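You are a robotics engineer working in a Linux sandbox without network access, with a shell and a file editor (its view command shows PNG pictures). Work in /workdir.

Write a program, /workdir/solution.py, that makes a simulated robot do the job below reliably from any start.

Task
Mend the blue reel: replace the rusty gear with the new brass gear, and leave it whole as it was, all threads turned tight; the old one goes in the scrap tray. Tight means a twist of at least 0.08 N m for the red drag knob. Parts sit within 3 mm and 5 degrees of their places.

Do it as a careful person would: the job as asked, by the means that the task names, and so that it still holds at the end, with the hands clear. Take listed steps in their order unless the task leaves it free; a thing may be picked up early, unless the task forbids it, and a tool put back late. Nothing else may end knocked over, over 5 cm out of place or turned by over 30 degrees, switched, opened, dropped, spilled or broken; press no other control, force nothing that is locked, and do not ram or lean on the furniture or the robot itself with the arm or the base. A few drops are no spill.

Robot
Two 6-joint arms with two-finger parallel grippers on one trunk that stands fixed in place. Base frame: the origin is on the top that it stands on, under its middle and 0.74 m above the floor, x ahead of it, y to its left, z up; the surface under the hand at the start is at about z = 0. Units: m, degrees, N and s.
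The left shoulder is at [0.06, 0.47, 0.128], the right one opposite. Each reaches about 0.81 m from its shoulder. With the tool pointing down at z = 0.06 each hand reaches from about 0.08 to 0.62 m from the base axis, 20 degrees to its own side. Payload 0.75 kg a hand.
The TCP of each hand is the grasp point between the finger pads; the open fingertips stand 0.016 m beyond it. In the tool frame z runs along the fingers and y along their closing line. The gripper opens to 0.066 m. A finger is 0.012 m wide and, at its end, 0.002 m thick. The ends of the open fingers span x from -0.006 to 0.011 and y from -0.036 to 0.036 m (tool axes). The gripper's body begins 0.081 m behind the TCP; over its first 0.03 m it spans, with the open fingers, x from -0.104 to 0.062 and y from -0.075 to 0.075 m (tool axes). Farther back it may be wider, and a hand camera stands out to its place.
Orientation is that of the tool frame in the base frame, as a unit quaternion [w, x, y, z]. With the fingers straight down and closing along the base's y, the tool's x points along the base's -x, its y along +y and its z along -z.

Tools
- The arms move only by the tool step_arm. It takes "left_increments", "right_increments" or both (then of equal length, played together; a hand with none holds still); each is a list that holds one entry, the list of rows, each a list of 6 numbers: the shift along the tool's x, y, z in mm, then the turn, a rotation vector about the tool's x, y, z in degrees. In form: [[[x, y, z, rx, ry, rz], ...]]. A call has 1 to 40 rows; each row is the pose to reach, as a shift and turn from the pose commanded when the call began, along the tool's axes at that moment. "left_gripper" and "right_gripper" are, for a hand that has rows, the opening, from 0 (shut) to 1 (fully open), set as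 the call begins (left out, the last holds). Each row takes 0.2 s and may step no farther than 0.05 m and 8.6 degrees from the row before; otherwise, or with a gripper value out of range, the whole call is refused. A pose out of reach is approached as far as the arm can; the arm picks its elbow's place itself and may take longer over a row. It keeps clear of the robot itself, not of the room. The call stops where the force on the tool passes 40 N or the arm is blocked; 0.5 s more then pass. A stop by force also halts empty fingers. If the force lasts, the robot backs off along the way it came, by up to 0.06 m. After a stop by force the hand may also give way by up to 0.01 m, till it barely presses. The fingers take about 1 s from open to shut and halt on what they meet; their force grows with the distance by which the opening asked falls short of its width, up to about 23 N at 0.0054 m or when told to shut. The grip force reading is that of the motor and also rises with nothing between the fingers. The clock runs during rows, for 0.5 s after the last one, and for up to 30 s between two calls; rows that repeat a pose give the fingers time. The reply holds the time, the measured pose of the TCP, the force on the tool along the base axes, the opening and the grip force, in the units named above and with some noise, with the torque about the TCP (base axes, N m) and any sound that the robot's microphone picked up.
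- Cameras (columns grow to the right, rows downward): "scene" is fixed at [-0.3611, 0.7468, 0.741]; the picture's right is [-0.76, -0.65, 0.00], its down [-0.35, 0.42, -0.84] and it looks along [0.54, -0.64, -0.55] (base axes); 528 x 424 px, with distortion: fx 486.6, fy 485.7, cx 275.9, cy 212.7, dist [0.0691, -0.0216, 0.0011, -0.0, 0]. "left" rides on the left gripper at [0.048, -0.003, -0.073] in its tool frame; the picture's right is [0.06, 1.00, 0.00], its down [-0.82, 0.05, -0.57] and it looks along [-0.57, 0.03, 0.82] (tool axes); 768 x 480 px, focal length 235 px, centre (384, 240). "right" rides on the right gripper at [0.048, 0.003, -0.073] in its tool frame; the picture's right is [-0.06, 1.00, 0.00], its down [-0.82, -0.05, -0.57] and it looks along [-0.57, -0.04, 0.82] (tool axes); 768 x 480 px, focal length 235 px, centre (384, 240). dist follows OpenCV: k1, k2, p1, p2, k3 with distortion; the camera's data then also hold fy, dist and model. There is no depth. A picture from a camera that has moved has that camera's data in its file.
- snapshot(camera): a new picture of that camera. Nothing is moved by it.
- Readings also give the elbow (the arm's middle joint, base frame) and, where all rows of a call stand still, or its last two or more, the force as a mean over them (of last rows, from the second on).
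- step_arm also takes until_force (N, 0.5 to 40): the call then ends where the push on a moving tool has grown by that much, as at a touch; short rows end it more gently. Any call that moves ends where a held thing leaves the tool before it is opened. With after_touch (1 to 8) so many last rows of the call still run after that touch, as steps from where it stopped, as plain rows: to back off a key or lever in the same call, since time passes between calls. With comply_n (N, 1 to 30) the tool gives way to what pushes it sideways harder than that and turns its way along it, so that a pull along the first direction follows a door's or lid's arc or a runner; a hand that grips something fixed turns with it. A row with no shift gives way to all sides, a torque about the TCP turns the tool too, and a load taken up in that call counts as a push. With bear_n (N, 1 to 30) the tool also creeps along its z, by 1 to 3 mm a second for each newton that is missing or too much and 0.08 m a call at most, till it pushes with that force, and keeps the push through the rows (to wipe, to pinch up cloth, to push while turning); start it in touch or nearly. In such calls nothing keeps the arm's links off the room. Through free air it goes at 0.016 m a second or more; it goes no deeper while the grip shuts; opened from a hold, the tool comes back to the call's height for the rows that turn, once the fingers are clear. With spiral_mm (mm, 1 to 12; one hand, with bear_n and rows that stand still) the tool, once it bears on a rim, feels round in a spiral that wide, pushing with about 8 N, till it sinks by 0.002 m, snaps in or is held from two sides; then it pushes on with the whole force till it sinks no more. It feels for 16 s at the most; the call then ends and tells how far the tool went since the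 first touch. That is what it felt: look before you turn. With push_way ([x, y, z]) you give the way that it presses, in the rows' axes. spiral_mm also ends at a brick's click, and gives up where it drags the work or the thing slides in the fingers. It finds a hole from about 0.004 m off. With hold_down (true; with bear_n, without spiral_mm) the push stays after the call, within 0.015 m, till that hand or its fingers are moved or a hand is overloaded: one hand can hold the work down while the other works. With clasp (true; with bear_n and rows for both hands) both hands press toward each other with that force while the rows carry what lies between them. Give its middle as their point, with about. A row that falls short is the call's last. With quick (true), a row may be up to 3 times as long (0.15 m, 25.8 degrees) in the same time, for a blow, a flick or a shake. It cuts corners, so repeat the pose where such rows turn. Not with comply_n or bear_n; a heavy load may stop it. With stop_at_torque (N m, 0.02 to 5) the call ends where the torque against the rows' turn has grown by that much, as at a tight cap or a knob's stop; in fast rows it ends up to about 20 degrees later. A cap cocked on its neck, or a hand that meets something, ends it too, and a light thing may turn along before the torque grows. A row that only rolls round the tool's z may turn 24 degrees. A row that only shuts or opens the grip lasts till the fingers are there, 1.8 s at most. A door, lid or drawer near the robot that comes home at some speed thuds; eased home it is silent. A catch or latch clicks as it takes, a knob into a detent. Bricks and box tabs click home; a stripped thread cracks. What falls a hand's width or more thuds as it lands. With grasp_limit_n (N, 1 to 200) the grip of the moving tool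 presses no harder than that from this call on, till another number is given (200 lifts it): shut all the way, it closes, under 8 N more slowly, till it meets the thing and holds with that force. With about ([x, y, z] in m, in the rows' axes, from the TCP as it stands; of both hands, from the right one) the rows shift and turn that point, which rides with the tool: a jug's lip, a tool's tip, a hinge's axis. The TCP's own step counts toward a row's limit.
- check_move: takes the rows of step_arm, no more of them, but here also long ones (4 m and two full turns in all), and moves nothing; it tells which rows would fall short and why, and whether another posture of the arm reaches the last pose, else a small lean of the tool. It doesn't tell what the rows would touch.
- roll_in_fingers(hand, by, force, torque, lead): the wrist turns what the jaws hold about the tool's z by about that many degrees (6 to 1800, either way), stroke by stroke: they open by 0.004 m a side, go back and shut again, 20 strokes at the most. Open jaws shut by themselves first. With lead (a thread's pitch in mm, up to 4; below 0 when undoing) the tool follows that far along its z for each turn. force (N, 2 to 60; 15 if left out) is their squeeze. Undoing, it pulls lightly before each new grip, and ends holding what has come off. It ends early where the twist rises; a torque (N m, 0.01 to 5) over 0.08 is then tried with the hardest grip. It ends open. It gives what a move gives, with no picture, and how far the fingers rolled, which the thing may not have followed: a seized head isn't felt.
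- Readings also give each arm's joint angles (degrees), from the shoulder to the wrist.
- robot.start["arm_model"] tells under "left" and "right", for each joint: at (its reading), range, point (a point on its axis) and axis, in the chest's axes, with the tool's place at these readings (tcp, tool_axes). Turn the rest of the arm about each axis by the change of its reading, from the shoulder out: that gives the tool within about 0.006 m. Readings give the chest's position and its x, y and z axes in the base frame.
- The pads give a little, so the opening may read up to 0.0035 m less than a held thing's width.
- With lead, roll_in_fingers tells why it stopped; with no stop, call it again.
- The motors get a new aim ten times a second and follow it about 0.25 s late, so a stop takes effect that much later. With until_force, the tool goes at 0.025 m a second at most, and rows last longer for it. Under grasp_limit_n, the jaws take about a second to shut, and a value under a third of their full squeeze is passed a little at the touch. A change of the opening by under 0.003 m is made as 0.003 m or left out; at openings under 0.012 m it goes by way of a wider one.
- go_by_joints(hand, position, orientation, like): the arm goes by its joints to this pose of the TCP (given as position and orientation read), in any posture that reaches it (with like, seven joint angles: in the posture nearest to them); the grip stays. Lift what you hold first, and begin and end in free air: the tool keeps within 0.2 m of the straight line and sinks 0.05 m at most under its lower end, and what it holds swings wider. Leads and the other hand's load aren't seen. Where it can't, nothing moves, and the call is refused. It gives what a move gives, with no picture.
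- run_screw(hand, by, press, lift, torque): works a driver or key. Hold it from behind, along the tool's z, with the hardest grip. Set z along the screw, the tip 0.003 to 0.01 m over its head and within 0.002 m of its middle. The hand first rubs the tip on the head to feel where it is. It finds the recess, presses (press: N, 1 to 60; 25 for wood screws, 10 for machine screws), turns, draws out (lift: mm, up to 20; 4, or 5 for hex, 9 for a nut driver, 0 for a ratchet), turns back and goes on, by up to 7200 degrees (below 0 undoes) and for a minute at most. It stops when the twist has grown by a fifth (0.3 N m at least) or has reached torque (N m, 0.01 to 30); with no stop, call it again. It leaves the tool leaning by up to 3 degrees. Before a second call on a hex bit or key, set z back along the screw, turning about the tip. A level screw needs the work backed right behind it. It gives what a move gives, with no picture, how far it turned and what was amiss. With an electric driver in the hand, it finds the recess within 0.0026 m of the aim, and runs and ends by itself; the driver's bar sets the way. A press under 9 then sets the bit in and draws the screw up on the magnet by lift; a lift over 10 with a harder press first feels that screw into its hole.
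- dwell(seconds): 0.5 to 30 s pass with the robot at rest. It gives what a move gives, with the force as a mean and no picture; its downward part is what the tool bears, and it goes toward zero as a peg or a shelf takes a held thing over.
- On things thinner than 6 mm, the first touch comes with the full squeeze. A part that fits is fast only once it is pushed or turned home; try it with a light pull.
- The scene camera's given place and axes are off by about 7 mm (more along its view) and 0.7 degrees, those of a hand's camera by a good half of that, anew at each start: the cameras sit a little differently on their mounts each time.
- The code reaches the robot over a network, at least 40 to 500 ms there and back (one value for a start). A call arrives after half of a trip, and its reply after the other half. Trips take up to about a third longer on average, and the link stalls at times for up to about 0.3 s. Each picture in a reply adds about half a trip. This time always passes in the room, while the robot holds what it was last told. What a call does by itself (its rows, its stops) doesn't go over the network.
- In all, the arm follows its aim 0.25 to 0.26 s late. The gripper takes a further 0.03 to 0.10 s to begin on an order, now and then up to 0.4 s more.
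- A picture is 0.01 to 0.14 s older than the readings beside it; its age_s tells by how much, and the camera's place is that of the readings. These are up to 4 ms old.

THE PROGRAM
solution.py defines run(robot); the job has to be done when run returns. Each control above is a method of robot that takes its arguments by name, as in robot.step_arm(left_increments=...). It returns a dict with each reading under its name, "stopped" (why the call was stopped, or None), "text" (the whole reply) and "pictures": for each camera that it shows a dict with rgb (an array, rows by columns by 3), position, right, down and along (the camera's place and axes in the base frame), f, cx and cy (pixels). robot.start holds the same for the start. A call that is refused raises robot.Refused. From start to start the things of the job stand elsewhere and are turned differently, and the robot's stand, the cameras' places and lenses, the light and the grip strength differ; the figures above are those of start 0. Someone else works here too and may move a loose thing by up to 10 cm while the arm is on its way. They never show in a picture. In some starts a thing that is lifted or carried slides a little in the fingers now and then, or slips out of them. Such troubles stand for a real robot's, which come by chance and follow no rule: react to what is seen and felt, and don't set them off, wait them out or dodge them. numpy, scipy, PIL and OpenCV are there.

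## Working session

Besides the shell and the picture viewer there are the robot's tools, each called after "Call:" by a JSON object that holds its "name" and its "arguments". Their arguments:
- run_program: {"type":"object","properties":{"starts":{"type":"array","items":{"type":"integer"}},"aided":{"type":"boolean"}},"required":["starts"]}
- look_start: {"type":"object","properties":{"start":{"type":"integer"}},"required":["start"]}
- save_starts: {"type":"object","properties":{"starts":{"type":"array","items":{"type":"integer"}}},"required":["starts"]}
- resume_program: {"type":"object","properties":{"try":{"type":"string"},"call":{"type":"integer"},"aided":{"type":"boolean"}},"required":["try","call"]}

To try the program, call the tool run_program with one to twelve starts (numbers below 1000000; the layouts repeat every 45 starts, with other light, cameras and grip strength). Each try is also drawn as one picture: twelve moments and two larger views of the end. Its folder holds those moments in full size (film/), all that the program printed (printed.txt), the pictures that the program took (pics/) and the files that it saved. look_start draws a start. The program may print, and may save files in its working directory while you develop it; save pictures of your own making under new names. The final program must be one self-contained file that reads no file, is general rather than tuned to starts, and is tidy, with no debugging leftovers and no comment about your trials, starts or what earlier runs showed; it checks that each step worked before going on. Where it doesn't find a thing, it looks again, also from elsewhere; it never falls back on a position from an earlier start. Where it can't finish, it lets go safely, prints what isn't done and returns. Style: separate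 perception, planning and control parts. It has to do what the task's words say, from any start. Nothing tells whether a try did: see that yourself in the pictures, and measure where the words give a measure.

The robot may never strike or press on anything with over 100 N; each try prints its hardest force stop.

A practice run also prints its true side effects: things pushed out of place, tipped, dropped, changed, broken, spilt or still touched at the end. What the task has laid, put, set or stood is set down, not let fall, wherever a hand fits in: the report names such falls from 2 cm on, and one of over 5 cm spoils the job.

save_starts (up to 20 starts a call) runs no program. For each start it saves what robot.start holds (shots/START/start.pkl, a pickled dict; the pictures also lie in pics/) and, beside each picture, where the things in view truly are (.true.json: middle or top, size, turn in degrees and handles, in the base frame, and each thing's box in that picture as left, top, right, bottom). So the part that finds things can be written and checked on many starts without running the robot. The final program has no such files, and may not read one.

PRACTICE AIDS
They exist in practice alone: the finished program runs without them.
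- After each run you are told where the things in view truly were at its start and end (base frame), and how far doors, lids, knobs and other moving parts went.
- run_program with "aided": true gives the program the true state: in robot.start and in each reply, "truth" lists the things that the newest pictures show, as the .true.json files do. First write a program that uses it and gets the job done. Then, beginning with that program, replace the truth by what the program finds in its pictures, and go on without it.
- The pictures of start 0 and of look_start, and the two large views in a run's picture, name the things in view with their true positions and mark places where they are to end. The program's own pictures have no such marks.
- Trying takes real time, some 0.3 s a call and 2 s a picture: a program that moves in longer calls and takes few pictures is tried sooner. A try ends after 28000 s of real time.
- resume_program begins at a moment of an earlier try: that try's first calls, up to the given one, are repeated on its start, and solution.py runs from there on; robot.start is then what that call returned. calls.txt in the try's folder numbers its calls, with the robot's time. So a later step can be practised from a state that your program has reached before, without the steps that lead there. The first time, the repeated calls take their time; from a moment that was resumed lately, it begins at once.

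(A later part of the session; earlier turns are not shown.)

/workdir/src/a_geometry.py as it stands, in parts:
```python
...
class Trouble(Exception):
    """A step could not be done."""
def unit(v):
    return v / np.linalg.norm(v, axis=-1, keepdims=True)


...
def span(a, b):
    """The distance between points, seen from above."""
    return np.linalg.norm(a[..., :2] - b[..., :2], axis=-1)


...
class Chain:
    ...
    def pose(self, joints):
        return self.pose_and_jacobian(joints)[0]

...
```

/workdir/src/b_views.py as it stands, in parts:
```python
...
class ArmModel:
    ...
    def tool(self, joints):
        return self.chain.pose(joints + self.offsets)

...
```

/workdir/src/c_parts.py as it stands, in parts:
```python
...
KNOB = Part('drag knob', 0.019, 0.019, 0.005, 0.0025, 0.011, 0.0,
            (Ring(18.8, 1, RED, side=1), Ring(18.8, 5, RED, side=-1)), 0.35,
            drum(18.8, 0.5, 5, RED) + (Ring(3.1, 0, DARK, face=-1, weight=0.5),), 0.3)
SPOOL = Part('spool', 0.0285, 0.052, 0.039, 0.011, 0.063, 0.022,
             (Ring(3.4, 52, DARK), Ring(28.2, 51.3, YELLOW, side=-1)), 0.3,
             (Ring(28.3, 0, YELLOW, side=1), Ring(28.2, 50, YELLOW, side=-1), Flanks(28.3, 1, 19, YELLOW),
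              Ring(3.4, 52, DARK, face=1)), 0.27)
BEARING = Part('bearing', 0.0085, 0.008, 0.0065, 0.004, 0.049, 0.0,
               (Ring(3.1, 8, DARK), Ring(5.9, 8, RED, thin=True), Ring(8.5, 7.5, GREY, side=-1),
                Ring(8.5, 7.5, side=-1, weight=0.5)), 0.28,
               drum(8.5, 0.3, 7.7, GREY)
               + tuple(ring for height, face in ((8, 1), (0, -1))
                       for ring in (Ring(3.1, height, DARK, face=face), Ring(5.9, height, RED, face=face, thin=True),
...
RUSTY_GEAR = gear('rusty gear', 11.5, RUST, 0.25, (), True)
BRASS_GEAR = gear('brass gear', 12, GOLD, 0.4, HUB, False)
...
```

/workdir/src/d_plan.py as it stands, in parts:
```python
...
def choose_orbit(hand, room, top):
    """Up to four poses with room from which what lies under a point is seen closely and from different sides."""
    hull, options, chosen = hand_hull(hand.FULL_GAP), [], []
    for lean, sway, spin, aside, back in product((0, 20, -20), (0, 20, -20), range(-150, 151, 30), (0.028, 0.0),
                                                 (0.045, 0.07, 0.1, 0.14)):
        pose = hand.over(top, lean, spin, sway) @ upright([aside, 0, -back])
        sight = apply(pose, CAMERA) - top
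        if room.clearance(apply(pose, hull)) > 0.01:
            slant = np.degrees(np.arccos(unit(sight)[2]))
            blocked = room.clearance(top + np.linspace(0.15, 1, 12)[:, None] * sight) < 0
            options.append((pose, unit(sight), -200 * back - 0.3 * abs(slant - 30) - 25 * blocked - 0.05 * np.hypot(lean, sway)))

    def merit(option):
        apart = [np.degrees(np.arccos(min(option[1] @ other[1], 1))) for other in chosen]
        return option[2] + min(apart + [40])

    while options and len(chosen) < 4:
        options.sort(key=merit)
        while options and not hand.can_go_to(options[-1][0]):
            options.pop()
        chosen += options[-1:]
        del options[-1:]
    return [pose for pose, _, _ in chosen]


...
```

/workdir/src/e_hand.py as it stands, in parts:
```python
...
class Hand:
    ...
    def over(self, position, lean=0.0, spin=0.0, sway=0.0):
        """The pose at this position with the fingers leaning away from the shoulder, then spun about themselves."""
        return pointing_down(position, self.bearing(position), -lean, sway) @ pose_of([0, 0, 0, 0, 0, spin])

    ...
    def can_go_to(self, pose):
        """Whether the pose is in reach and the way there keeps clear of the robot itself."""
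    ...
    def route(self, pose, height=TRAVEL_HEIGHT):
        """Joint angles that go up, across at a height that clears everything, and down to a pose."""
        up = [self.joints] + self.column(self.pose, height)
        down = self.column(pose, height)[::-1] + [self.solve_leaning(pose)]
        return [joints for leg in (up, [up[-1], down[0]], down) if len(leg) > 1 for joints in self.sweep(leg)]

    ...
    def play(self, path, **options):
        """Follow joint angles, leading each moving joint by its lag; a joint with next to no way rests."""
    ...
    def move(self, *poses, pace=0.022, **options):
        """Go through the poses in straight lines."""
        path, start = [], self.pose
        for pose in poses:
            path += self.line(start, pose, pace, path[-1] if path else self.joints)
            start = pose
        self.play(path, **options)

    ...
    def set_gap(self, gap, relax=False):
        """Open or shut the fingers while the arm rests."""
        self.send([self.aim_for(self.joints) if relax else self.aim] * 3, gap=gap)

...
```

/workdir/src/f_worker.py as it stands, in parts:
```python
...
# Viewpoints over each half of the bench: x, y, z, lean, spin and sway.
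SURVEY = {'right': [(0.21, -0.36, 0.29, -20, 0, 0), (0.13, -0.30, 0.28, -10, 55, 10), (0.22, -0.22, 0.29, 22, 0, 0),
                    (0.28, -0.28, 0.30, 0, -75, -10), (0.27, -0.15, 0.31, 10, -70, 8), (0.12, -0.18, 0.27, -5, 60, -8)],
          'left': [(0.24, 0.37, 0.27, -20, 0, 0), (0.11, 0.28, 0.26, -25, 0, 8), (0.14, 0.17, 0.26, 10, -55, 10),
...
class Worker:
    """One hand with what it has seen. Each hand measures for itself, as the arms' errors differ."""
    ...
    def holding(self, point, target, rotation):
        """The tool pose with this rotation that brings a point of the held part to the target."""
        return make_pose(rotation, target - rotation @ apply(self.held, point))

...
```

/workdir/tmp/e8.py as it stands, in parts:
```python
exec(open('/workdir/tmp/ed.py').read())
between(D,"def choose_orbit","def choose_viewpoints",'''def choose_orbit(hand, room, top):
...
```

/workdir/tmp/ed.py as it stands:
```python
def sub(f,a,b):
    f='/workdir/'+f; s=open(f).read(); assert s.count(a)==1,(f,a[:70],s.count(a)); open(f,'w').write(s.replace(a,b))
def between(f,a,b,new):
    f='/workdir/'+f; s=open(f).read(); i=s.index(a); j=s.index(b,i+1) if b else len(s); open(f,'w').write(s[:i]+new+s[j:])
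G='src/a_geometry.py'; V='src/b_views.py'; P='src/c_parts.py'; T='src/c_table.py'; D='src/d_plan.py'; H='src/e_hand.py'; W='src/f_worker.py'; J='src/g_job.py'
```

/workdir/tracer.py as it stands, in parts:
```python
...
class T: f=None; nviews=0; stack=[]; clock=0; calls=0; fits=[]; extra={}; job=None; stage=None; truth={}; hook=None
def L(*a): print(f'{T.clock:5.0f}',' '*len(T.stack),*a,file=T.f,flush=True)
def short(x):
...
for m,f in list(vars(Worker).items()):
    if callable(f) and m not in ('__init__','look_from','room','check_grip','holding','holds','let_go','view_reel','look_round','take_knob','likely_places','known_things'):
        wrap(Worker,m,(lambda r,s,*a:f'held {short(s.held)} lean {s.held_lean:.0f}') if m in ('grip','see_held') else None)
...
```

```bash
cd /workdir && python3 - <<'E'
exec(open('/workdir/tmp/ed.py').read())
sub(W,"""SURVEY = {'right': [(0.21, -0.36, 0.29, -20, 0, 0), (0.13, -0.30, 0.28, -10, 55, 10), (0.22, -0.22, 0.29, 22, 0, 0),
                    (0.28, -0.28, 0.30, 0, -75, -10), (0.27, -0.15, 0.31, 10, -70, 8), (0.12, -0.18, 0.27, -5, 60, -8)],""",
"""SURVEY = {'right': [(0.30, -0.51, 0.28, -5, 0, 0), (0.21, -0.36, 0.29, -20, 0, 0), (0.13, -0.30, 0.28, -10, 55, 10),
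                    (0.22, -0.22, 0.29, 22, 0, 0), (0.28, -0.28, 0.30, 0, -75, -10), (0.27, -0.15, 0.31, 10, -70, 8),
                    (0.12, -0.18, 0.27, -5, 60, -8)],""")
sub(D,"""            options.append((pose, unit(sight), -200 * back - 0.3 * abs(slant - 30) - 25 * blocked - 0.05 * np.hypot(lean, sway)))
""","""            cost = 200 * back + 0.3 * abs(slant - 30) + 25 * blocked + 0.05 * np.hypot(lean, sway)
            options.append((pose, unit(sight), cost))
""")
sub(D,"return option[2] + min(apart + [40])","return min(apart + [40]) - option[2]")
E
cp sabotage.py old/sabotage_samples.py; cat > sabotage.py <<'E'
def setup(robot):
    rng=np.random.default_rng(int(abs(np.sum(robot.start['right_position']+robot.start['left_position']+robot.start['right_force']))*1e4))
    ev=[(p,ph) for p in (KNOB,SPOOL,BEARING) for ph in ('away','back','tip')]+[(RUSTY_GEAR,'away'),(BRASS_GEAR,'back'),(BRASS_GEAR,'back'),(BRASS_GEAR,'tip')]
    plan={ev[i] for i in rng.choice(len(ev),3,replace=False)}; L('PLAN',[(p.name,ph) for p,ph in plan])
    def drop(w,why):
        h=w.hand; L('SABOTAGE',w.load.name,why,short(h.position)); h.set_gap(h.gap+0.008); h.set_gap(0); raise Trouble('sabotage')
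    travel=Worker.travel; see=Worker.see_held
    def t(s,pose,height=None):
        ph='away' if any(x.startswith('set_down') for x in T.stack) else 'back'
        if s.load and (s.load,ph) in plan:
            plan.discard((s.load,ph)); h=s.hand; route=h.route(pose); far=[j for j in route if span(h.model.tool(j)[:3,3],s.tip)>0.07 and h.model.tool(j)[2,3]>0.15]
            j=far[rng.integers(len(far))]; k=[i for i,x in enumerate(route) if x is j][0]; h.play(route[:k+1])
            if rng.random()<0.8:
                for _ in range(20):
                    p=h.over(h.position,rng.uniform(-30,50),0,rng.choice([-1,1])*rng.uniform(35,60))
                    if h.can_go_to(p): h.travel(p,0.1); break
            drop(s,ph)
        return travel(s,pose,height)
    def sh(s):
        r=see(s)
        if (s.load,'tip') in plan:
            plan.discard((s.load,'tip')); a=rng.uniform(0,6.3); d=rng.uniform(0.002,0.005)
            s.hand.move(s.holding(np.zeros(3),s.tip+[d*np.cos(a),d*np.sin(a),0.008],s.hand.pose[:3,:3])); drop(s,'tip')
        return r
    Worker.travel=t; Worker.see_held=sh
setup(robot)
E
sed -i "s/'likely_places','known_things')/'likely_places','known_things','travel','free_room','plan_grasp')/" tracer.py; python3 tmp/names.py
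```

```text
undefined set()
unused {None, '__init__', 'run', '_'}
attrs? set()
long [] 1850
```

Call:
{"name": "run_program", "arguments": {"starts": [68,69,70,71,72,73,74,75,76], "aided": true}}

```text
start 68: the program ran to its end; ended at 422 s after 209 calls; force stops 0; side effects: surf tipped; surf was pushed out of place; picture: runs/027_start68/film.png
truly, at the start (base frame, m): brass gear middle [0.158, 0.137, 0.01], turned -125.0 degrees; gold spool middle [0.155, -0.05, 0.133], turned -90.0 degrees; red drag knob middle [0.155, -0.05, 0.169], turned -90.0 degrees; surf scrap top [0.111, -0.214, 0.004], turned -80.0 degrees; leaflet middle [0.403, -0.193, 0.133], turned -89.0 degrees; scrap tray middle [0.111, -0.214, 0.011], turned -80.0 degrees; blue reel middle [0.169, -0.029, 0.091], turned -90.0 degrees; reel cradle middle [0.155, -0.05, 0.02], turned -90.0 degrees
truly, at the end (base frame, m): brass gear middle [0.158, 0.137, 0.01], turned -125.0 degrees; spool bearing middle [0.255, -0.481, 0.004], turned 178.0 degrees; gold spool middle [0.241, -0.241, 0.026], turned -168.0 degrees; red drag knob middle [0.207, -0.326, 0.01], turned -11.0 degrees; rusty gear middle [0.156, -0.24, 0.057], turned -40.0 degrees; surf scrap top [0.109, -0.217, 0.004], turned -81.0 degrees; reel cradle middle [0.155, -0.05, 0.02], turned -90.0 degrees; blue reel middle [0.172, -0.213, 0.074], turned -55.0 degrees; scrap tray middle [0.109, -0.217, 0.011], turned -81.0 degrees; service mat middle [0.128, 0.207, 0.002], turned -87.0 degrees; leaflet middle [0.409, -0.193, 0.133], turned -90.0 degrees
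Trouble: the right arm was stopped: stopped in row 6 (right hand): the held thing left the tool; the commanded pose is now the measured one.
Trouble: the right arm was stopped: stopped in row 8 (right hand): the held thing left the tool; the commanded pose is now the measured one.
Trouble: the right arm was stopped: stopped in row 10 (right hand): the held thing left the tool; the commanded pose is now the measured one.
FAILED 421.8

start 69: the program ran to its end; ended at 820 s after 387 calls; force stops 19, the hardest at 66 N; side effects: surf spool is still touched; surf worn is still touched; picture: runs/027_start69/film.png
truly, at the start (base frame, m): brass gear middle [0.072, 0.203, 0.01], turned 121.0 degrees; gold spool middle [0.155, -0.05, 0.133], turned -90.0 degrees; red drag knob middle [0.155, -0.05, 0.169], turned -90.0 degrees; surf scrap top [0.126, -0.266, 0.004], turned -95.0 degrees; leaflet middle [0.417, -0.227, 0.133], turned -83.0 degrees; blue reel middle [0.169, -0.029, 0.091], turned -90.0 degrees; scrap tray middle [0.126, -0.266, 0.011], turned -95.0 degrees; reel cradle middle [0.155, -0.05, 0.02], turned -90.0 degrees; service mat middle [0.119, 0.22, 0.002], turned -93.0 degrees
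truly, at the end (base frame, m): brass gear middle [0.072, 0.203, 0.01], turned 121.0 degrees; gold spool middle [0.245, -0.459, 0.026], turned -145.0 degrees; red drag knob middle [0.251, -0.241, 0.01], turned 34.0 degrees; rusty gear middle [0.264, -0.47, 0.058], turned 78.0 degrees; surf scrap top [0.126, -0.266, 0.004], turned -95.0 degrees; scrap tray middle [0.126, -0.266, 0.011], turned -95.0 degrees; leaflet middle [0.417, -0.227, 0.133], turned -83.0 degrees; service mat middle [0.119, 0.22, 0.002], turned -93.0 degrees; blue reel middle [0.168, -0.029, 0.091], turned -90.0 degrees; reel cradle middle [0.155, -0.05, 0.02], turned -90.0 degrees
d one.
Trouble: the right arm was stopped: stopped in row 4 (right hand): the force on the tool passed its limit at 48 N (the readings are from after the stop); the commanded pose is now the measured one.
Trouble: the right arm was stopped: stopped in row 4 (right hand): the force on the tool passed its limit at 49 N (the readings are from after the stop); the commanded pose is now the measured one.
Trouble: the right arm was stopped: stopped in row 4 (right hand): the force on the tool passed its limit at 66 N (the readings are from after the stop); the commanded pose is now the measured one.
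Trouble: the right arm was stopped: stopped in row 4 (right hand): the force on the tool passed its limit at 46 N (the readings are from after the stop); the commanded pose is now the measured one.
Trouble: the right arm was stopped: stopped in row 4 (right hand): the force on the tool passed its limit at 48 N (the readings are from after the stop); the commanded pose is now the measured one.
Trouble: the right arm was stopped: stopped in row 4 (right hand): the force on the tool passed its limit at 62 N (the readings are from after the stop); the commanded pose is now the measured one.
Trouble: the right arm was stopped: stopped in row 4 (right hand): the force on the tool passed its limit at 47 N (the readings are from after the stop); the commanded pose is now the measured one.
Trouble: the right arm was stopped: stopped in row 4 (right hand): the force on the tool passed its limit at 48 N (the readings are from after the stop); the commanded pose is now the measured one.
Trouble: the right arm was stopped: stopped in row 4 (right hand): the force on the tool passed its limit at 57 N (the readings are from after the stop); the commanded pose is now the measured one.
Trouble: the right arm was stopped: stopped in row 4 (right hand): the force on the tool passed its limit at 48 N (the readings are from after the stop); the commanded pose is now the measured one.
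Trouble: the right arm was stopped: stopped in row 4 (right hand): the force on the tool passed its limit at 50 N (the readings are from after the stop); the commanded pose is now the measured one.
Trouble: the right arm was stopped: stopped in row 4 (right hand): the force on the tool passed its limit at 48 N (the readings are from after the stop); the commanded pose is now the measured one.
Not done: put the rusty gear in the scrap tray; put the reel together with the brass gear; turn the drag knob tight.

start 70: the program ran to its end; ended at 1444 s after 729 calls; force stops 0; side effects: none; picture: runs/027_start70/film.png
truly, at the start (base frame, m): brass gear middle [0.342, 0.043, 0.006], turned 173.0 degrees; gold spool middle [0.155, -0.05, 0.133], turned -90.0 degrees; red drag knob middle [0.155, -0.05, 0.169], turned -90.0 degrees; surf scrap top [0.095, -0.251, 0.004], turned -52.0 degrees; leaflet middle [0.436, -0.222, 0.133], turned -98.0 degrees; scrap tray middle [0.095, -0.251, 0.011], turned -52.0 degrees; blue reel middle [0.169, -0.029, 0.091], turned -90.0 degrees; reel cradle middle [0.155, -0.05, 0.02], turned -90.0 degrees
truly, at the end (base frame, m): brass gear middle [0.155, -0.05, 0.116], turned 35.0 degrees; gold spool middle [0.155, -0.05, 0.133], turned 66.0 degrees; red drag knob middle [0.155, -0.05, 0.169], turned 15.0 degrees; rusty gear middle [0.094, -0.25, 0.01], turned -102.0 degrees; surf scrap top [0.095, -0.251, 0.004], turned -52.0 degrees; scrap tray middle [0.095, -0.251, 0.011], turned -52.0 degrees; leaflet middle [0.436, -0.222, 0.133], turned -98.0 degrees; service mat middle [0.104, 0.214, 0.002], turned -92.0 degrees; blue reel middle [0.169, -0.03, 0.091], turned -91.0 degrees; reel cradle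 middle [0.155, -0.05, 0.02], turned -90.0 degrees
Trouble: sabotage.
Trouble: the fingers do not hold the brass gear.
Trouble: the fingers do not hold the brass gear.
Trouble: sabotage.
Trouble: sabotage.
The reel is mended.

start 71: the program ran to its end; ended at 1465 s after 725 calls; force stops 0; side effects: none; picture: runs/027_start71/film.png
truly, at the start (base frame, m): brass gear middle [0.195, 0.203, 0.01], turned -117.0 degrees; gold spool middle [0.155, -0.05, 0.133], turned -90.0 degrees; red drag knob middle [0.155, -0.05, 0.169], turned -90.0 degrees; surf scrap top [0.111, -0.249, 0.004], turned -73.0 degrees; leaflet middle [0.428, -0.21, 0.133], turned -89.0 degrees; blue reel middle [0.169, -0.029, 0.091], turned -90.0 degrees; reel cradle middle [0.155, -0.05, 0.02], turned -90.0 degrees; scrap tray middle [0.111, -0.249, 0.011], turned -73.0 degrees; service mat middle [0.123, 0.21, 0.002], turned -114.0 degrees
truly, at the end (base frame, m): brass gear middle [0.155, -0.051, 0.116], turned -137.0 degrees; spool bearing middle [0.155, -0.051, 0.125], turned -58.0 degrees; gold spool middle [0.155, -0.051, 0.133], turned 87.0 degrees; red drag knob middle [0.155, -0.05, 0.169], turned 152.0 degrees; rusty gear middle [0.108, -0.252, 0.01], turned -122.0 degrees; surf scrap top [0.111, -0.249, 0.004], turned -73.0 degrees; leaflet middle [0.428, -0.21, 0.133], turned -89.0 degrees; scrap tray middle [0.111, -0.249, 0.011], turned -73.0 degrees; service mat middle [0.123, 0.21, 0.002], turned -114.0 degrees; blue reel middle [0.169, -0.03, 0.091], turned -91.0 degrees; reel cradle middle [0.155, -0.05, 0.02], turned -90.0 degrees
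Trouble: sabotage.
Trouble: something is in the way of the right hand.
Trouble: sabotage.
Trouble: sabotage.
Trouble: the right arm was stopped: stopped in row 19 (right hand): the held thing left the tool; the commanded pose is now the measured one.
Trouble: the right hand cannot go straight to [ 0.35  -0.55   0.029].
The reel is mended.

start 72: the program ran to its end; ended at 4019 s after 1461 calls; force stops 1, the hardest at 50 N; side effects: none; picture: runs/027_start72/film.png
truly, at the start (base frame, m): brass gear middle [0.323, 0.074, 0.006], turned -112.0 degrees; gold spool middle [0.155, -0.05, 0.133], turned -90.0 degrees; red drag knob middle [0.155, -0.05, 0.169], turned -90.0 degrees; surf scrap top [0.134, -0.276, 0.004], turned -63.0 degrees; leaflet middle [0.418, -0.201, 0.133], turned -74.0 degrees; scrap tray middle [0.134, -0.276, 0.011], turned -63.0 degrees; white bulk line middle [0.68, -0.505, 0.038], turned -85.0 degrees; service mat middle [0.136, 0.219, 0.002], turned -86.0 degrees
truly, at the end (base frame, m): spool bearing middle [0.255, -0.273, 0.004], turned -77.0 degrees; gold spool middle [0.258, -0.465, 0.026], turned -167.0 degrees; red drag knob middle [0.244, -0.369, 0.01], turned -24.0 degrees; rusty gear middle [0.133, -0.276, 0.01], turned -130.0 degrees; surf scrap top [0.134, -0.276, 0.004], turned -63.0 degrees; scrap tray middle [0.134, -0.276, 0.011], turned -63.0 degrees; service mat middle [0.136, 0.219, 0.002], turned -86.0 degrees; blue reel middle [0.168, -0.029, 0.091], turned -90.0 degrees; leaflet middle [0.536, -0.17, 0.133], turned -103.0 degrees; reel cradle middle [0.155, -0.05, 0.02], turned -90.0 degrees
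Trouble: sabotage.
Trouble: the left arm was stopped: stopped in row 30 (left hand): the force on the tool passed its limit at 50 N (the readings are from after the stop); the commanded pose is now the measured one.
Trouble: the brass gear is not to be seen.
Trouble: the brass gear is not to be seen.
Trouble: the brass gear is not to be seen.
Trouble: the brass gear is not to be seen.
Trouble: the brass gear is not to be seen.
Trouble: the brass gear is not to be seen.
Trouble: the brass gear is not to be seen.
Trouble: the brass gear is not to be seen.
Not done: put the reel together with the brass gear; turn the drag knob tight.

start 73: the program ran to its end; ended at 2089 s after 1713 calls; force stops 0; side effects: none; picture: runs/027_start73/film.png
truly, at the start (base frame, m): brass gear middle [0.264, 0.264, 0.006], turned 131.0 degrees; gold spool middle [0.155, -0.05, 0.133], turned -90.0 degrees; red drag knob middle [0.155, -0.05, 0.169], turned -90.0 degrees; surf scrap top [0.126, -0.263, 0.004], turned -83.0 degrees; blue reel middle [0.169, -0.029, 0.091], turned -90.0 degrees; leaflet middle [0.468, -0.182, 0.133], turned -74.0 degrees; reel cradle middle [0.155, -0.05, 0.02], turned -90.0 degrees; scrap tray middle [0.126, -0.263, 0.011], turned -83.0 degrees; service mat middle [0.1, 0.215, 0.002], turned -65.0 degrees
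truly, at the end (base frame, m): brass gear middle [0.264, 0.264, 0.006], turned 131.0 degrees; gold spool middle [0.155, -0.05, 0.133], turned -89.0 degrees; red drag knob middle [0.191, -0.46, 0.011], turned 151.0 degrees; surf scrap top [0.126, -0.263, 0.004], turned -83.0 degrees; scrap tray middle [0.126, -0.263, 0.011], turned -83.0 degrees; service mat middle [0.1, 0.215, 0.002], turned -65.0 degrees; leaflet middle [0.468, -0.182, 0.133], turned -74.0 degrees; blue reel middle [0.168, -0.029, 0.091], turned -89.0 degrees; reel cradle middle [0.155, -0.05, 0.02], turned -90.0 degrees
Trouble: sabotage.
Trouble: the drag knob is not to be seen.
Trouble: the drag knob is not to be seen.
Trouble: the drag knob is not to be seen.
Trouble: the drag knob is not to be seen.
Trouble: the drag knob is not to be seen.
Trouble: the drag knob is not to be seen.
Trouble: the drag knob is not to be seen.
Trouble: the drag knob is not to be seen.
Trouble: the drag knob is not to be seen.
Not done: take the reel apart; put the rusty gear in the scrap tray; put the reel together with the brass gear; turn the drag knob tight.

start 74: the program ran to its end; ended at 2125 s after 887 calls; force stops 3, the hardest at 41 N; side effects: surf worn was dropped, not set down; picture: runs/027_start74/film.png
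truly, at the start (base frame, m): brass gear middle [0.235, 0.164, 0.006], turned 72.0 degrees; gold spool middle [0.155, -0.05, 0.133], turned -90.0 degrees; red drag knob middle [0.155, -0.05, 0.169], turned -90.0 degrees; surf scrap top [0.139, -0.246, 0.004], turned -90.0 degrees; leaflet middle [0.396, -0.216, 0.133], turned -88.0 degrees; blue reel middle [0.169, -0.029, 0.091], turned -90.0 degrees; reel cradle middle [0.155, -0.05, 0.02], turned -90.0 degrees; scrap tray middle [0.139, -0.246, 0.011], turned -90.0 degrees; service mat middle [0.09, 0.203, 0.002], turned -96.0 degrees
truly, at the end (base frame, m): brass gear middle [0.235, 0.164, 0.006], turned 72.0 degrees; spool bearing middle [0.328, -0.53, 0.004], turned 164.0 degrees; gold spool middle [0.256, -0.478, 0.026], turned -153.0 degrees; red drag knob middle [0.242, -0.361, 0.01], turned 37.0 degrees; rusty gear middle [0.235, -0.005, 0.006], turned -64.0 degrees; surf scrap top [0.139, -0.246, 0.004], turned -90.0 degrees; leaflet middle [0.4, -0.217, 0.133], turned -89.0 degrees; scrap tray middle [0.139, -0.246, 0.011], turned -90.0 degrees; service mat middle [0.09, 0.203, 0.002], turned -96.0 degrees; blue reel middle [0.169, -0.034, 0.091], turned -94.0 degrees; reel cradle middle [0.154, -0.054, 0.02], turned -93.0 degrees
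Trouble: the right arm was stopped: stopped in row 1 (right hand): the held thing left the tool; the commanded pose is now the measured one.
Trouble: something is in the way of the left hand.
Trouble: the right arm was stopped: stopped in row 6 (right hand): the force on the tool passed its limit at 41 N (the readings are from after the stop); the commanded pose is now the measured one.
Trouble: the right arm was stopped: stopped in row 6 (right hand): the force on the tool passed its limit at 41 N (the readings are from after the stop); the commanded pose is now the measured one.
Trouble: the right hand cannot reach [0.245 0.138 0.204].
Trouble: the right arm was stopped: stopped in row 6 (right hand): the force on the tool passed its limit at 40 N (the readings are from after the stop); the commanded pose is now the measured one.
Trouble: something is in the way of the right hand.
Trouble: something is in the way of the right hand.
Trouble: something is in the way of the right hand.
Trouble: something is in the way of the right hand.
Not done: put the rusty gear in the scrap tray; put the reel together with the brass gear; turn the drag knob tight.

start 75: the program ran to its end; ended at 1403 s after 562 calls; force stops 1, the hardest at 49 N; side effects: surf worn was dropped, not set down; picture: runs/027_start75/film.png
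truly, at the start (base frame, m): brass gear middle [0.175, 0.308, 0.01], turned -103.0 degrees; gold spool middle [0.155, -0.05, 0.133], turned -90.0 degrees; red drag knob middle [0.155, -0.05, 0.169], turned -90.0 degrees; surf scrap top [0.128, -0.229, 0.004], turned -101.0 degrees; leaflet middle [0.408, -0.206, 0.133], turned -88.0 degrees; blue reel middle [0.169, -0.029, 0.091], turned -90.0 degrees; reel cradle middle [0.155, -0.05, 0.02], turned -90.0 degrees; scrap tray middle [0.128, -0.229, 0.011], turned -101.0 degrees
truly, at the end (base frame, m): brass gear middle [0.175, 0.308, 0.01], turned -103.0 degrees; spool bearing middle [0.251, -0.268, 0.004], turned -76.0 degrees; gold spool middle [0.249, -0.458, 0.026], turned -167.0 degrees; red drag knob middle [0.214, -0.352, 0.01], turned -39.0 degrees; rusty gear middle [0.115, -0.14, 0.006], turned 177.0 degrees; surf scrap top [0.128, -0.229, 0.004], turned -101.0 degrees; leaflet middle [0.408, -0.206, 0.133], turned -88.0 degrees; scrap tray middle [0.128, -0.229, 0.011], turned -101.0 degrees; service mat middle [0.1, 0.223, 0.002], turned -88.0 degrees; blue reel middle [0.168, -0.029, 0.091], turned -89.0 degrees; reel cradle middle [0.155, -0.05, 0.02], turned -90.0 degrees
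Trouble: sabotage.
Trouble: the rusty gear is not where it was.
Trouble: the rusty gear is not where it was.
Trouble: the rusty gear is not where it was.
Trouble: the rusty gear is not where it was.
Trouble: the rusty gear is not where it was.
Trouble: the right arm was stopped: stopped in row 4 (right hand): the force on the tool passed its limit at 49 N (the readings are from after the stop); the commanded pose is now the measured one.
Trouble: the rusty gear is not where it was.
Trouble: the rusty gear is not where it was.
Trouble: the rusty gear is not where it was.
Not done: put the rusty gear in the scrap tray; put the reel together with the brass gear; turn the drag knob tight.

start 76: the program ran to its end; ended at 506 s after 208 calls; force stops 0; side effects: none; picture: runs/027_start76/film.png
truly, at the start (base frame, m): brass gear middle [0.223, 0.228, 0.01], turned 31.0 degrees; gold spool middle [0.155, 0.0, 0.133], turned -90.0 degrees; red drag knob middle [0.155, 0.0, 0.169], turned -90.0 degrees; surf scrap top [0.085, -0.231, 0.004], turned -67.0 degrees; blue reel middle [0.168, 0.021, 0.091], turned -90.0 degrees; leaflet middle [0.469, -0.122, 0.133], turned -84.0 degrees; reel cradle middle [0.155, 0.0, 0.02], turned -90.0 degrees; service mat middle [0.14, 0.261, 0.002], turned -68.0 degrees; scrap tray middle [0.085, -0.231, 0.011], turned -67.0 degrees
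truly, at the end (base frame, m): brass gear middle [0.223, 0.228, 0.01], turned 31.0 degrees; spool bearing middle [0.152, 0.035, 0.125], turned -99.0 degrees; gold spool middle [0.187, -0.386, 0.029], turned -90.0 degrees; red drag knob middle [0.215, -0.155, 0.01], turned -10.0 degrees; rusty gear middle [0.152, 0.035, 0.116], turned -98.0 degrees; surf scrap top [0.081, -0.235, 0.004], turned -68.0 degrees; blue reel middle [0.169, 0.053, 0.091], turned -100.0 degrees; reel cradle middle [0.153, 0.036, 0.02], turned -100.0 degrees; service mat middle [0.14, 0.261, 0.002], turned -68.0 degrees; scrap tray middle [0.081, -0.235, 0.011], turned -68.0 degrees; leaflet middle [0.469, -0.122, 0.133], turned -84.0 degrees
Trouble: sabotage.
Trouble: something is in the way of the right hand.
FAILED 505.2
```

```bash
cd /workdir; ls; wc -l src/*.py; cat tmp/lg; cat tracer.py
```

```text
__pycache__
ba0.py
ba1.py
ckpt.py
dev.py
lib0.py
old
pics
runs
sabotage.py
shots
solution.py
src
start0
tmp
tracer.py
  166 src/a_geometry.py
  256 src/b_views.py
  253 src/c_parts.py
  162 src/c_table.py
  170 src/d_plan.py
  282 src/e_hand.py
  433 src/f_worker.py
  128 src/g_job.py
 1850 total
#!/bin/bash
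grep -v -E "< (line_up|anchor)" /workdir/runs/$1/log.txt | cut -c1-${W:-150} | awk '!(/roll_by/ && /gap 0.06/)' | grep -v "fit_outlines.*0\.0[0-9]*)$"
# development wrapper: logs what the program does, keeps checkpoints, resumes from them
import pickle,time,traceback,functools,glob,os,json,shutil,resource
for f in sorted(glob.glob('/workdir/src/[a-y]_*.py')): exec(compile(open(f).read(),f,'exec'))
exec(open('/workdir/ckpt.py').read())
np.set_printoptions(precision=4,suppress=True,linewidth=220)
class T: f=None; nviews=0; stack=[]; clock=0; calls=0; fits=[]; extra={}; job=None; stage=None; truth={}; hook=None
def L(*a): print(f'{T.clock:5.0f}',' '*len(T.stack),*a,file=T.f,flush=True)
def short(x):
    if isinstance(x,Part): return x.name
    if isinstance(x,np.ndarray) and x.shape==(4,4): return f'{(x[:3,3]*1e3).round(1)} t{tilt_of(x):.1f}'
    if isinstance(x,np.ndarray) and x.shape==(3,): return str((x*1e3).round(1))
    if isinstance(x,(float,np.floating)): return '%.4g'%x
    if isinstance(x,tuple) and 0<len(x)<4 and not isinstance(x[0],(Ring,Flanks)): return '('+', '.join(map(short,x))+')'
    if isinstance(x,(bool,int,np.integer,np.bool_,str)) or x is None: return str(x)
    if type(x).__name__=='Tray': return f'tray {short(x.middle)} {x.angle}'
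    return '.'
def checkpoint():
    if T.job is not None: save_state(f'ck/{T.calls}.pkl',dict(job=T.job,stage=T.stage,nviews=T.nviews))
def wrap(owner,name,after=None,head=True):
    if not (hasattr(owner,name) if owner else name in globals()): return
    fn=getattr(owner,name) if owner else globals()[name]
    @functools.wraps(fn)
    def g(*a,**k):
        if head and not T.stack: checkpoint()
        if head: L('>',name,*[s for s in map(short,a) if s!='.'],f'#{T.calls}' if not T.stack else '')
        T.stack.append(name+(':'+a[1].name if len(a)>1 and isinstance(a[1],Part) else ''))
        try: r=fn(*a,**k)
        except Trouble as e:
            T.stack.pop()
            if not getattr(e,'told',0): L('!!',name,e); e.told=1
            raise
        except BaseException: T.stack.pop(); raise
        T.stack.pop()
        if after: L('<',name,after(r,*a))
        return r
    setattr(owner,name,g) if owner else globals().__setitem__(name,g)
_note=Hand.note
def note(s,r):
    _note(s,r); T.clock=r.get('clock',T.clock)
    if r.get('stopped'): L('STOP',r['stopped'],short(s.position),'gap',s.gap)
    snd=[l for l in r.get('text','').split('\n') if any(w in l.lower() for w in ('sound','heard','thud','click','crack','short','clear of'))]
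    if snd and T.clock: L('SOUND',[x[:120] for x in snd])
Hand.note=note
def look(s):
    r=s.robot.snapshot(camera=s.side); v=View(r['pictures'][s.side],s.joints).correct(s.model); v.id=T.nviews; T.nviews+=1
    v.tag=s.side+' '+'/'.join(T.stack); v.gap=s.gap; v.clock=T.clock; v.truth=r.get('truth'); save_view(v)
    for t in v.truth or []:
        if any(n in t['name'] for n in ('gear','spool','knob','tray','blue reel')) and 'bulk' not in t['name']:
            x=np.r_[np.array(t['centre'])*1e3,t['tilt']]; T.truth[t['name']]=t
            if np.abs(x-T.extra.get(t['name'],x+9)).max()>3: L('TRUE',t['name'],x); T.extra[t['name']]=x
    return v
Hand.look=look
_binit=Bench.__init__
def binit(s,views,points): _binit(s,views,points); s.made_from=([v.id for v in views],points)
Bench.__init__=binit
def err(r,s,*p): return f'{short(s.position)} err {difference(s.pose,[x for x in p if isinstance(x,np.ndarray) and x.shape==(4,4)][-1])[:3].round(1)} gap {s.gap}'
for m in ('move','travel'): wrap(Hand,m,err,False)
wrap(Hand,'anchor',lambda r,s:s.aim_known,False)
wrap(Hand,'set_gap',lambda r,s,*a:f'{s.gap} {short(s.position)}',False)
wrap(Hand,'roll_by',lambda r,s,*a:f'{r} j7 {s.joints[5]:.0f} twist {s.twist:.3f} gap {s.gap} {short(s.position)}',False)
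wrap(Hand,'dip',lambda r,s,c,t:f'stays {(r-t[2])*1e3:.1f} off {((apply(s.pose,c)-t)*1e3).round(1)[:2]}',False)
wrap(Hand,'line_up',lambda r,s,*a:'',False)
def fitlog(r,o,v,*a): T.fits.append(('/'.join(T.stack),[x.id for x in v],a,r)); return f'views {[x.id for x in v]} from {short(a[0])} -> {short(r)}'
_fit=fit_outlines
wrap(None,'fit_outlines',fitlog,False); _wfit=fit_outlines
def fit_outlines(*a,**k): return (_fit if T.stack and T.stack[-1].startswith('fit_any_pose') else _wfit)(*a,**k)
wrap(None,'search_outlines',fitlog,False)
wrap(None,'fit_any_pose',lambda r,p,v,c:fitlog(r,p,v,c)+f' middle {short(p.middle(r[0]))}',False)
wrap(None,'calibrate',lambda r,m,v:f'{len(r)} {m.errors.round(1)}',False)
wrap(None,'choose_grasp',lambda r,h,room,part,pose,*a:'none' if r is None else f'{short(r)} pitch {pitch_of(pose,r[0]):.0f} room {1e3*room.clearance(apply(grasp_pose(part,pose,*r),hand_hull(part.opening))):.0f}',False)
wrap(None,'choose_place',lambda r,h,room,b,part,leans:'none' if r is None else f'{short(r)} leans {leans} room {1e3*room.clearance(apply(grasp_pose(part,upright(r[0]),r[1],max(leans)),hand_hull(part.opening))):.0f}',False)
wrap(None,'read_reel',lambda r,*a:r and f'count {r.count} tip {short(r.tip)} axis {short(r.axis)} lift {r.lift*1e3:.1f}',False)
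wrap(Bench,'find_tray',lambda r,*a:short(r),False)
wrap(Bench,'new_things',lambda r,s,v,*a:f'views {[x.id for x in v]} '+' '.join(short(x) for x in r),False)
for m,f in list(vars(Worker).items()):
    if callable(f) and m not in ('__init__','look_from','room','check_grip','holding','holds','let_go','view_reel','look_round','take_knob','likely_places','known_things','travel','free_room','plan_grasp'):
        wrap(Worker,m,(lambda r,s,*a:f'held {short(s.held)} lean {s.held_lean:.0f}') if m in ('grip','see_held') else None)
class Counted:
    def __init__(s,r): s.r=r; s.start=r.start; s.Refused=r.Refused
    def __getattr__(s,n):
        def g(**k):
            if T.hook: T.hook(s,n,k)
            T.calls+=1; return getattr(s.r,n)(**k)
        return g
_run=run; _init=Repair.__init__; _persist=Repair.persist
def init(s,r):
    if T.job is None: _init(s,r)
    else: s.__dict__.update(T.job.__dict__)
    T.job=s
def persist(s,stage):
    if T.extra.get('skip') and stage.__name__!=T.stage: return True
    T.extra['skip']=False; T.stage=stage.__name__; L('=====',T.stage); return _persist(s,stage)
Repair.__init__=init; Repair.persist=persist
def run(robot):
    T.f=open('log.txt','w'); T.nviews=0; T.fits=[]; T.stack=[]; T.extra={}; T.job=None; T.calls=0; T.hook=None; t0=time.time()
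    robot=Counted(robot); os.makedirs('ck',exist_ok=True); os.makedirs('views',exist_ok=True)
    pickle.dump({k:x for k,x in robot.start.items() if k!='pictures'},open('start.pkl','wb'))
    try:
        script=None
        if 'arm_model' not in robot.start or robot.start.get('clock',1)>0:
            how=json.load(open('/workdir/resume.json')); src='/workdir/runs/'+how['try']; script=how.get('script')
            st=load_state(src,how['call'],robot,copy=True); T.job,T.stage,T.nviews=st['job'],st['stage'],st['nviews']; T.calls=how['call']
            shutil.copy(src+'/start.pkl','start.pkl'); T.extra['skip']=True
        elif os.path.exists('/workdir/sabotage.py'): exec(open('/workdir/sabotage.py').read(),globals(),dict(robot=robot))
        if script: globals().update(robot=robot,job=T.job); exec(open('/workdir/'+script).read(),globals())
        else: _run(robot)
    except BaseException: L(traceback.format_exc()); print('FAILED',T.clock,traceback.format_exc().splitlines()[-1])
    T.stack=[]; checkpoint()
    L('done real',round(time.time()-t0),'cpu',round(time.process_time()),'views',T.nviews,'calls',T.calls,'MB',resource.getrusage(0).ru_maxrss//1024)
    pickle.dump(T.fits,open('fits.pkl','wb'))
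```

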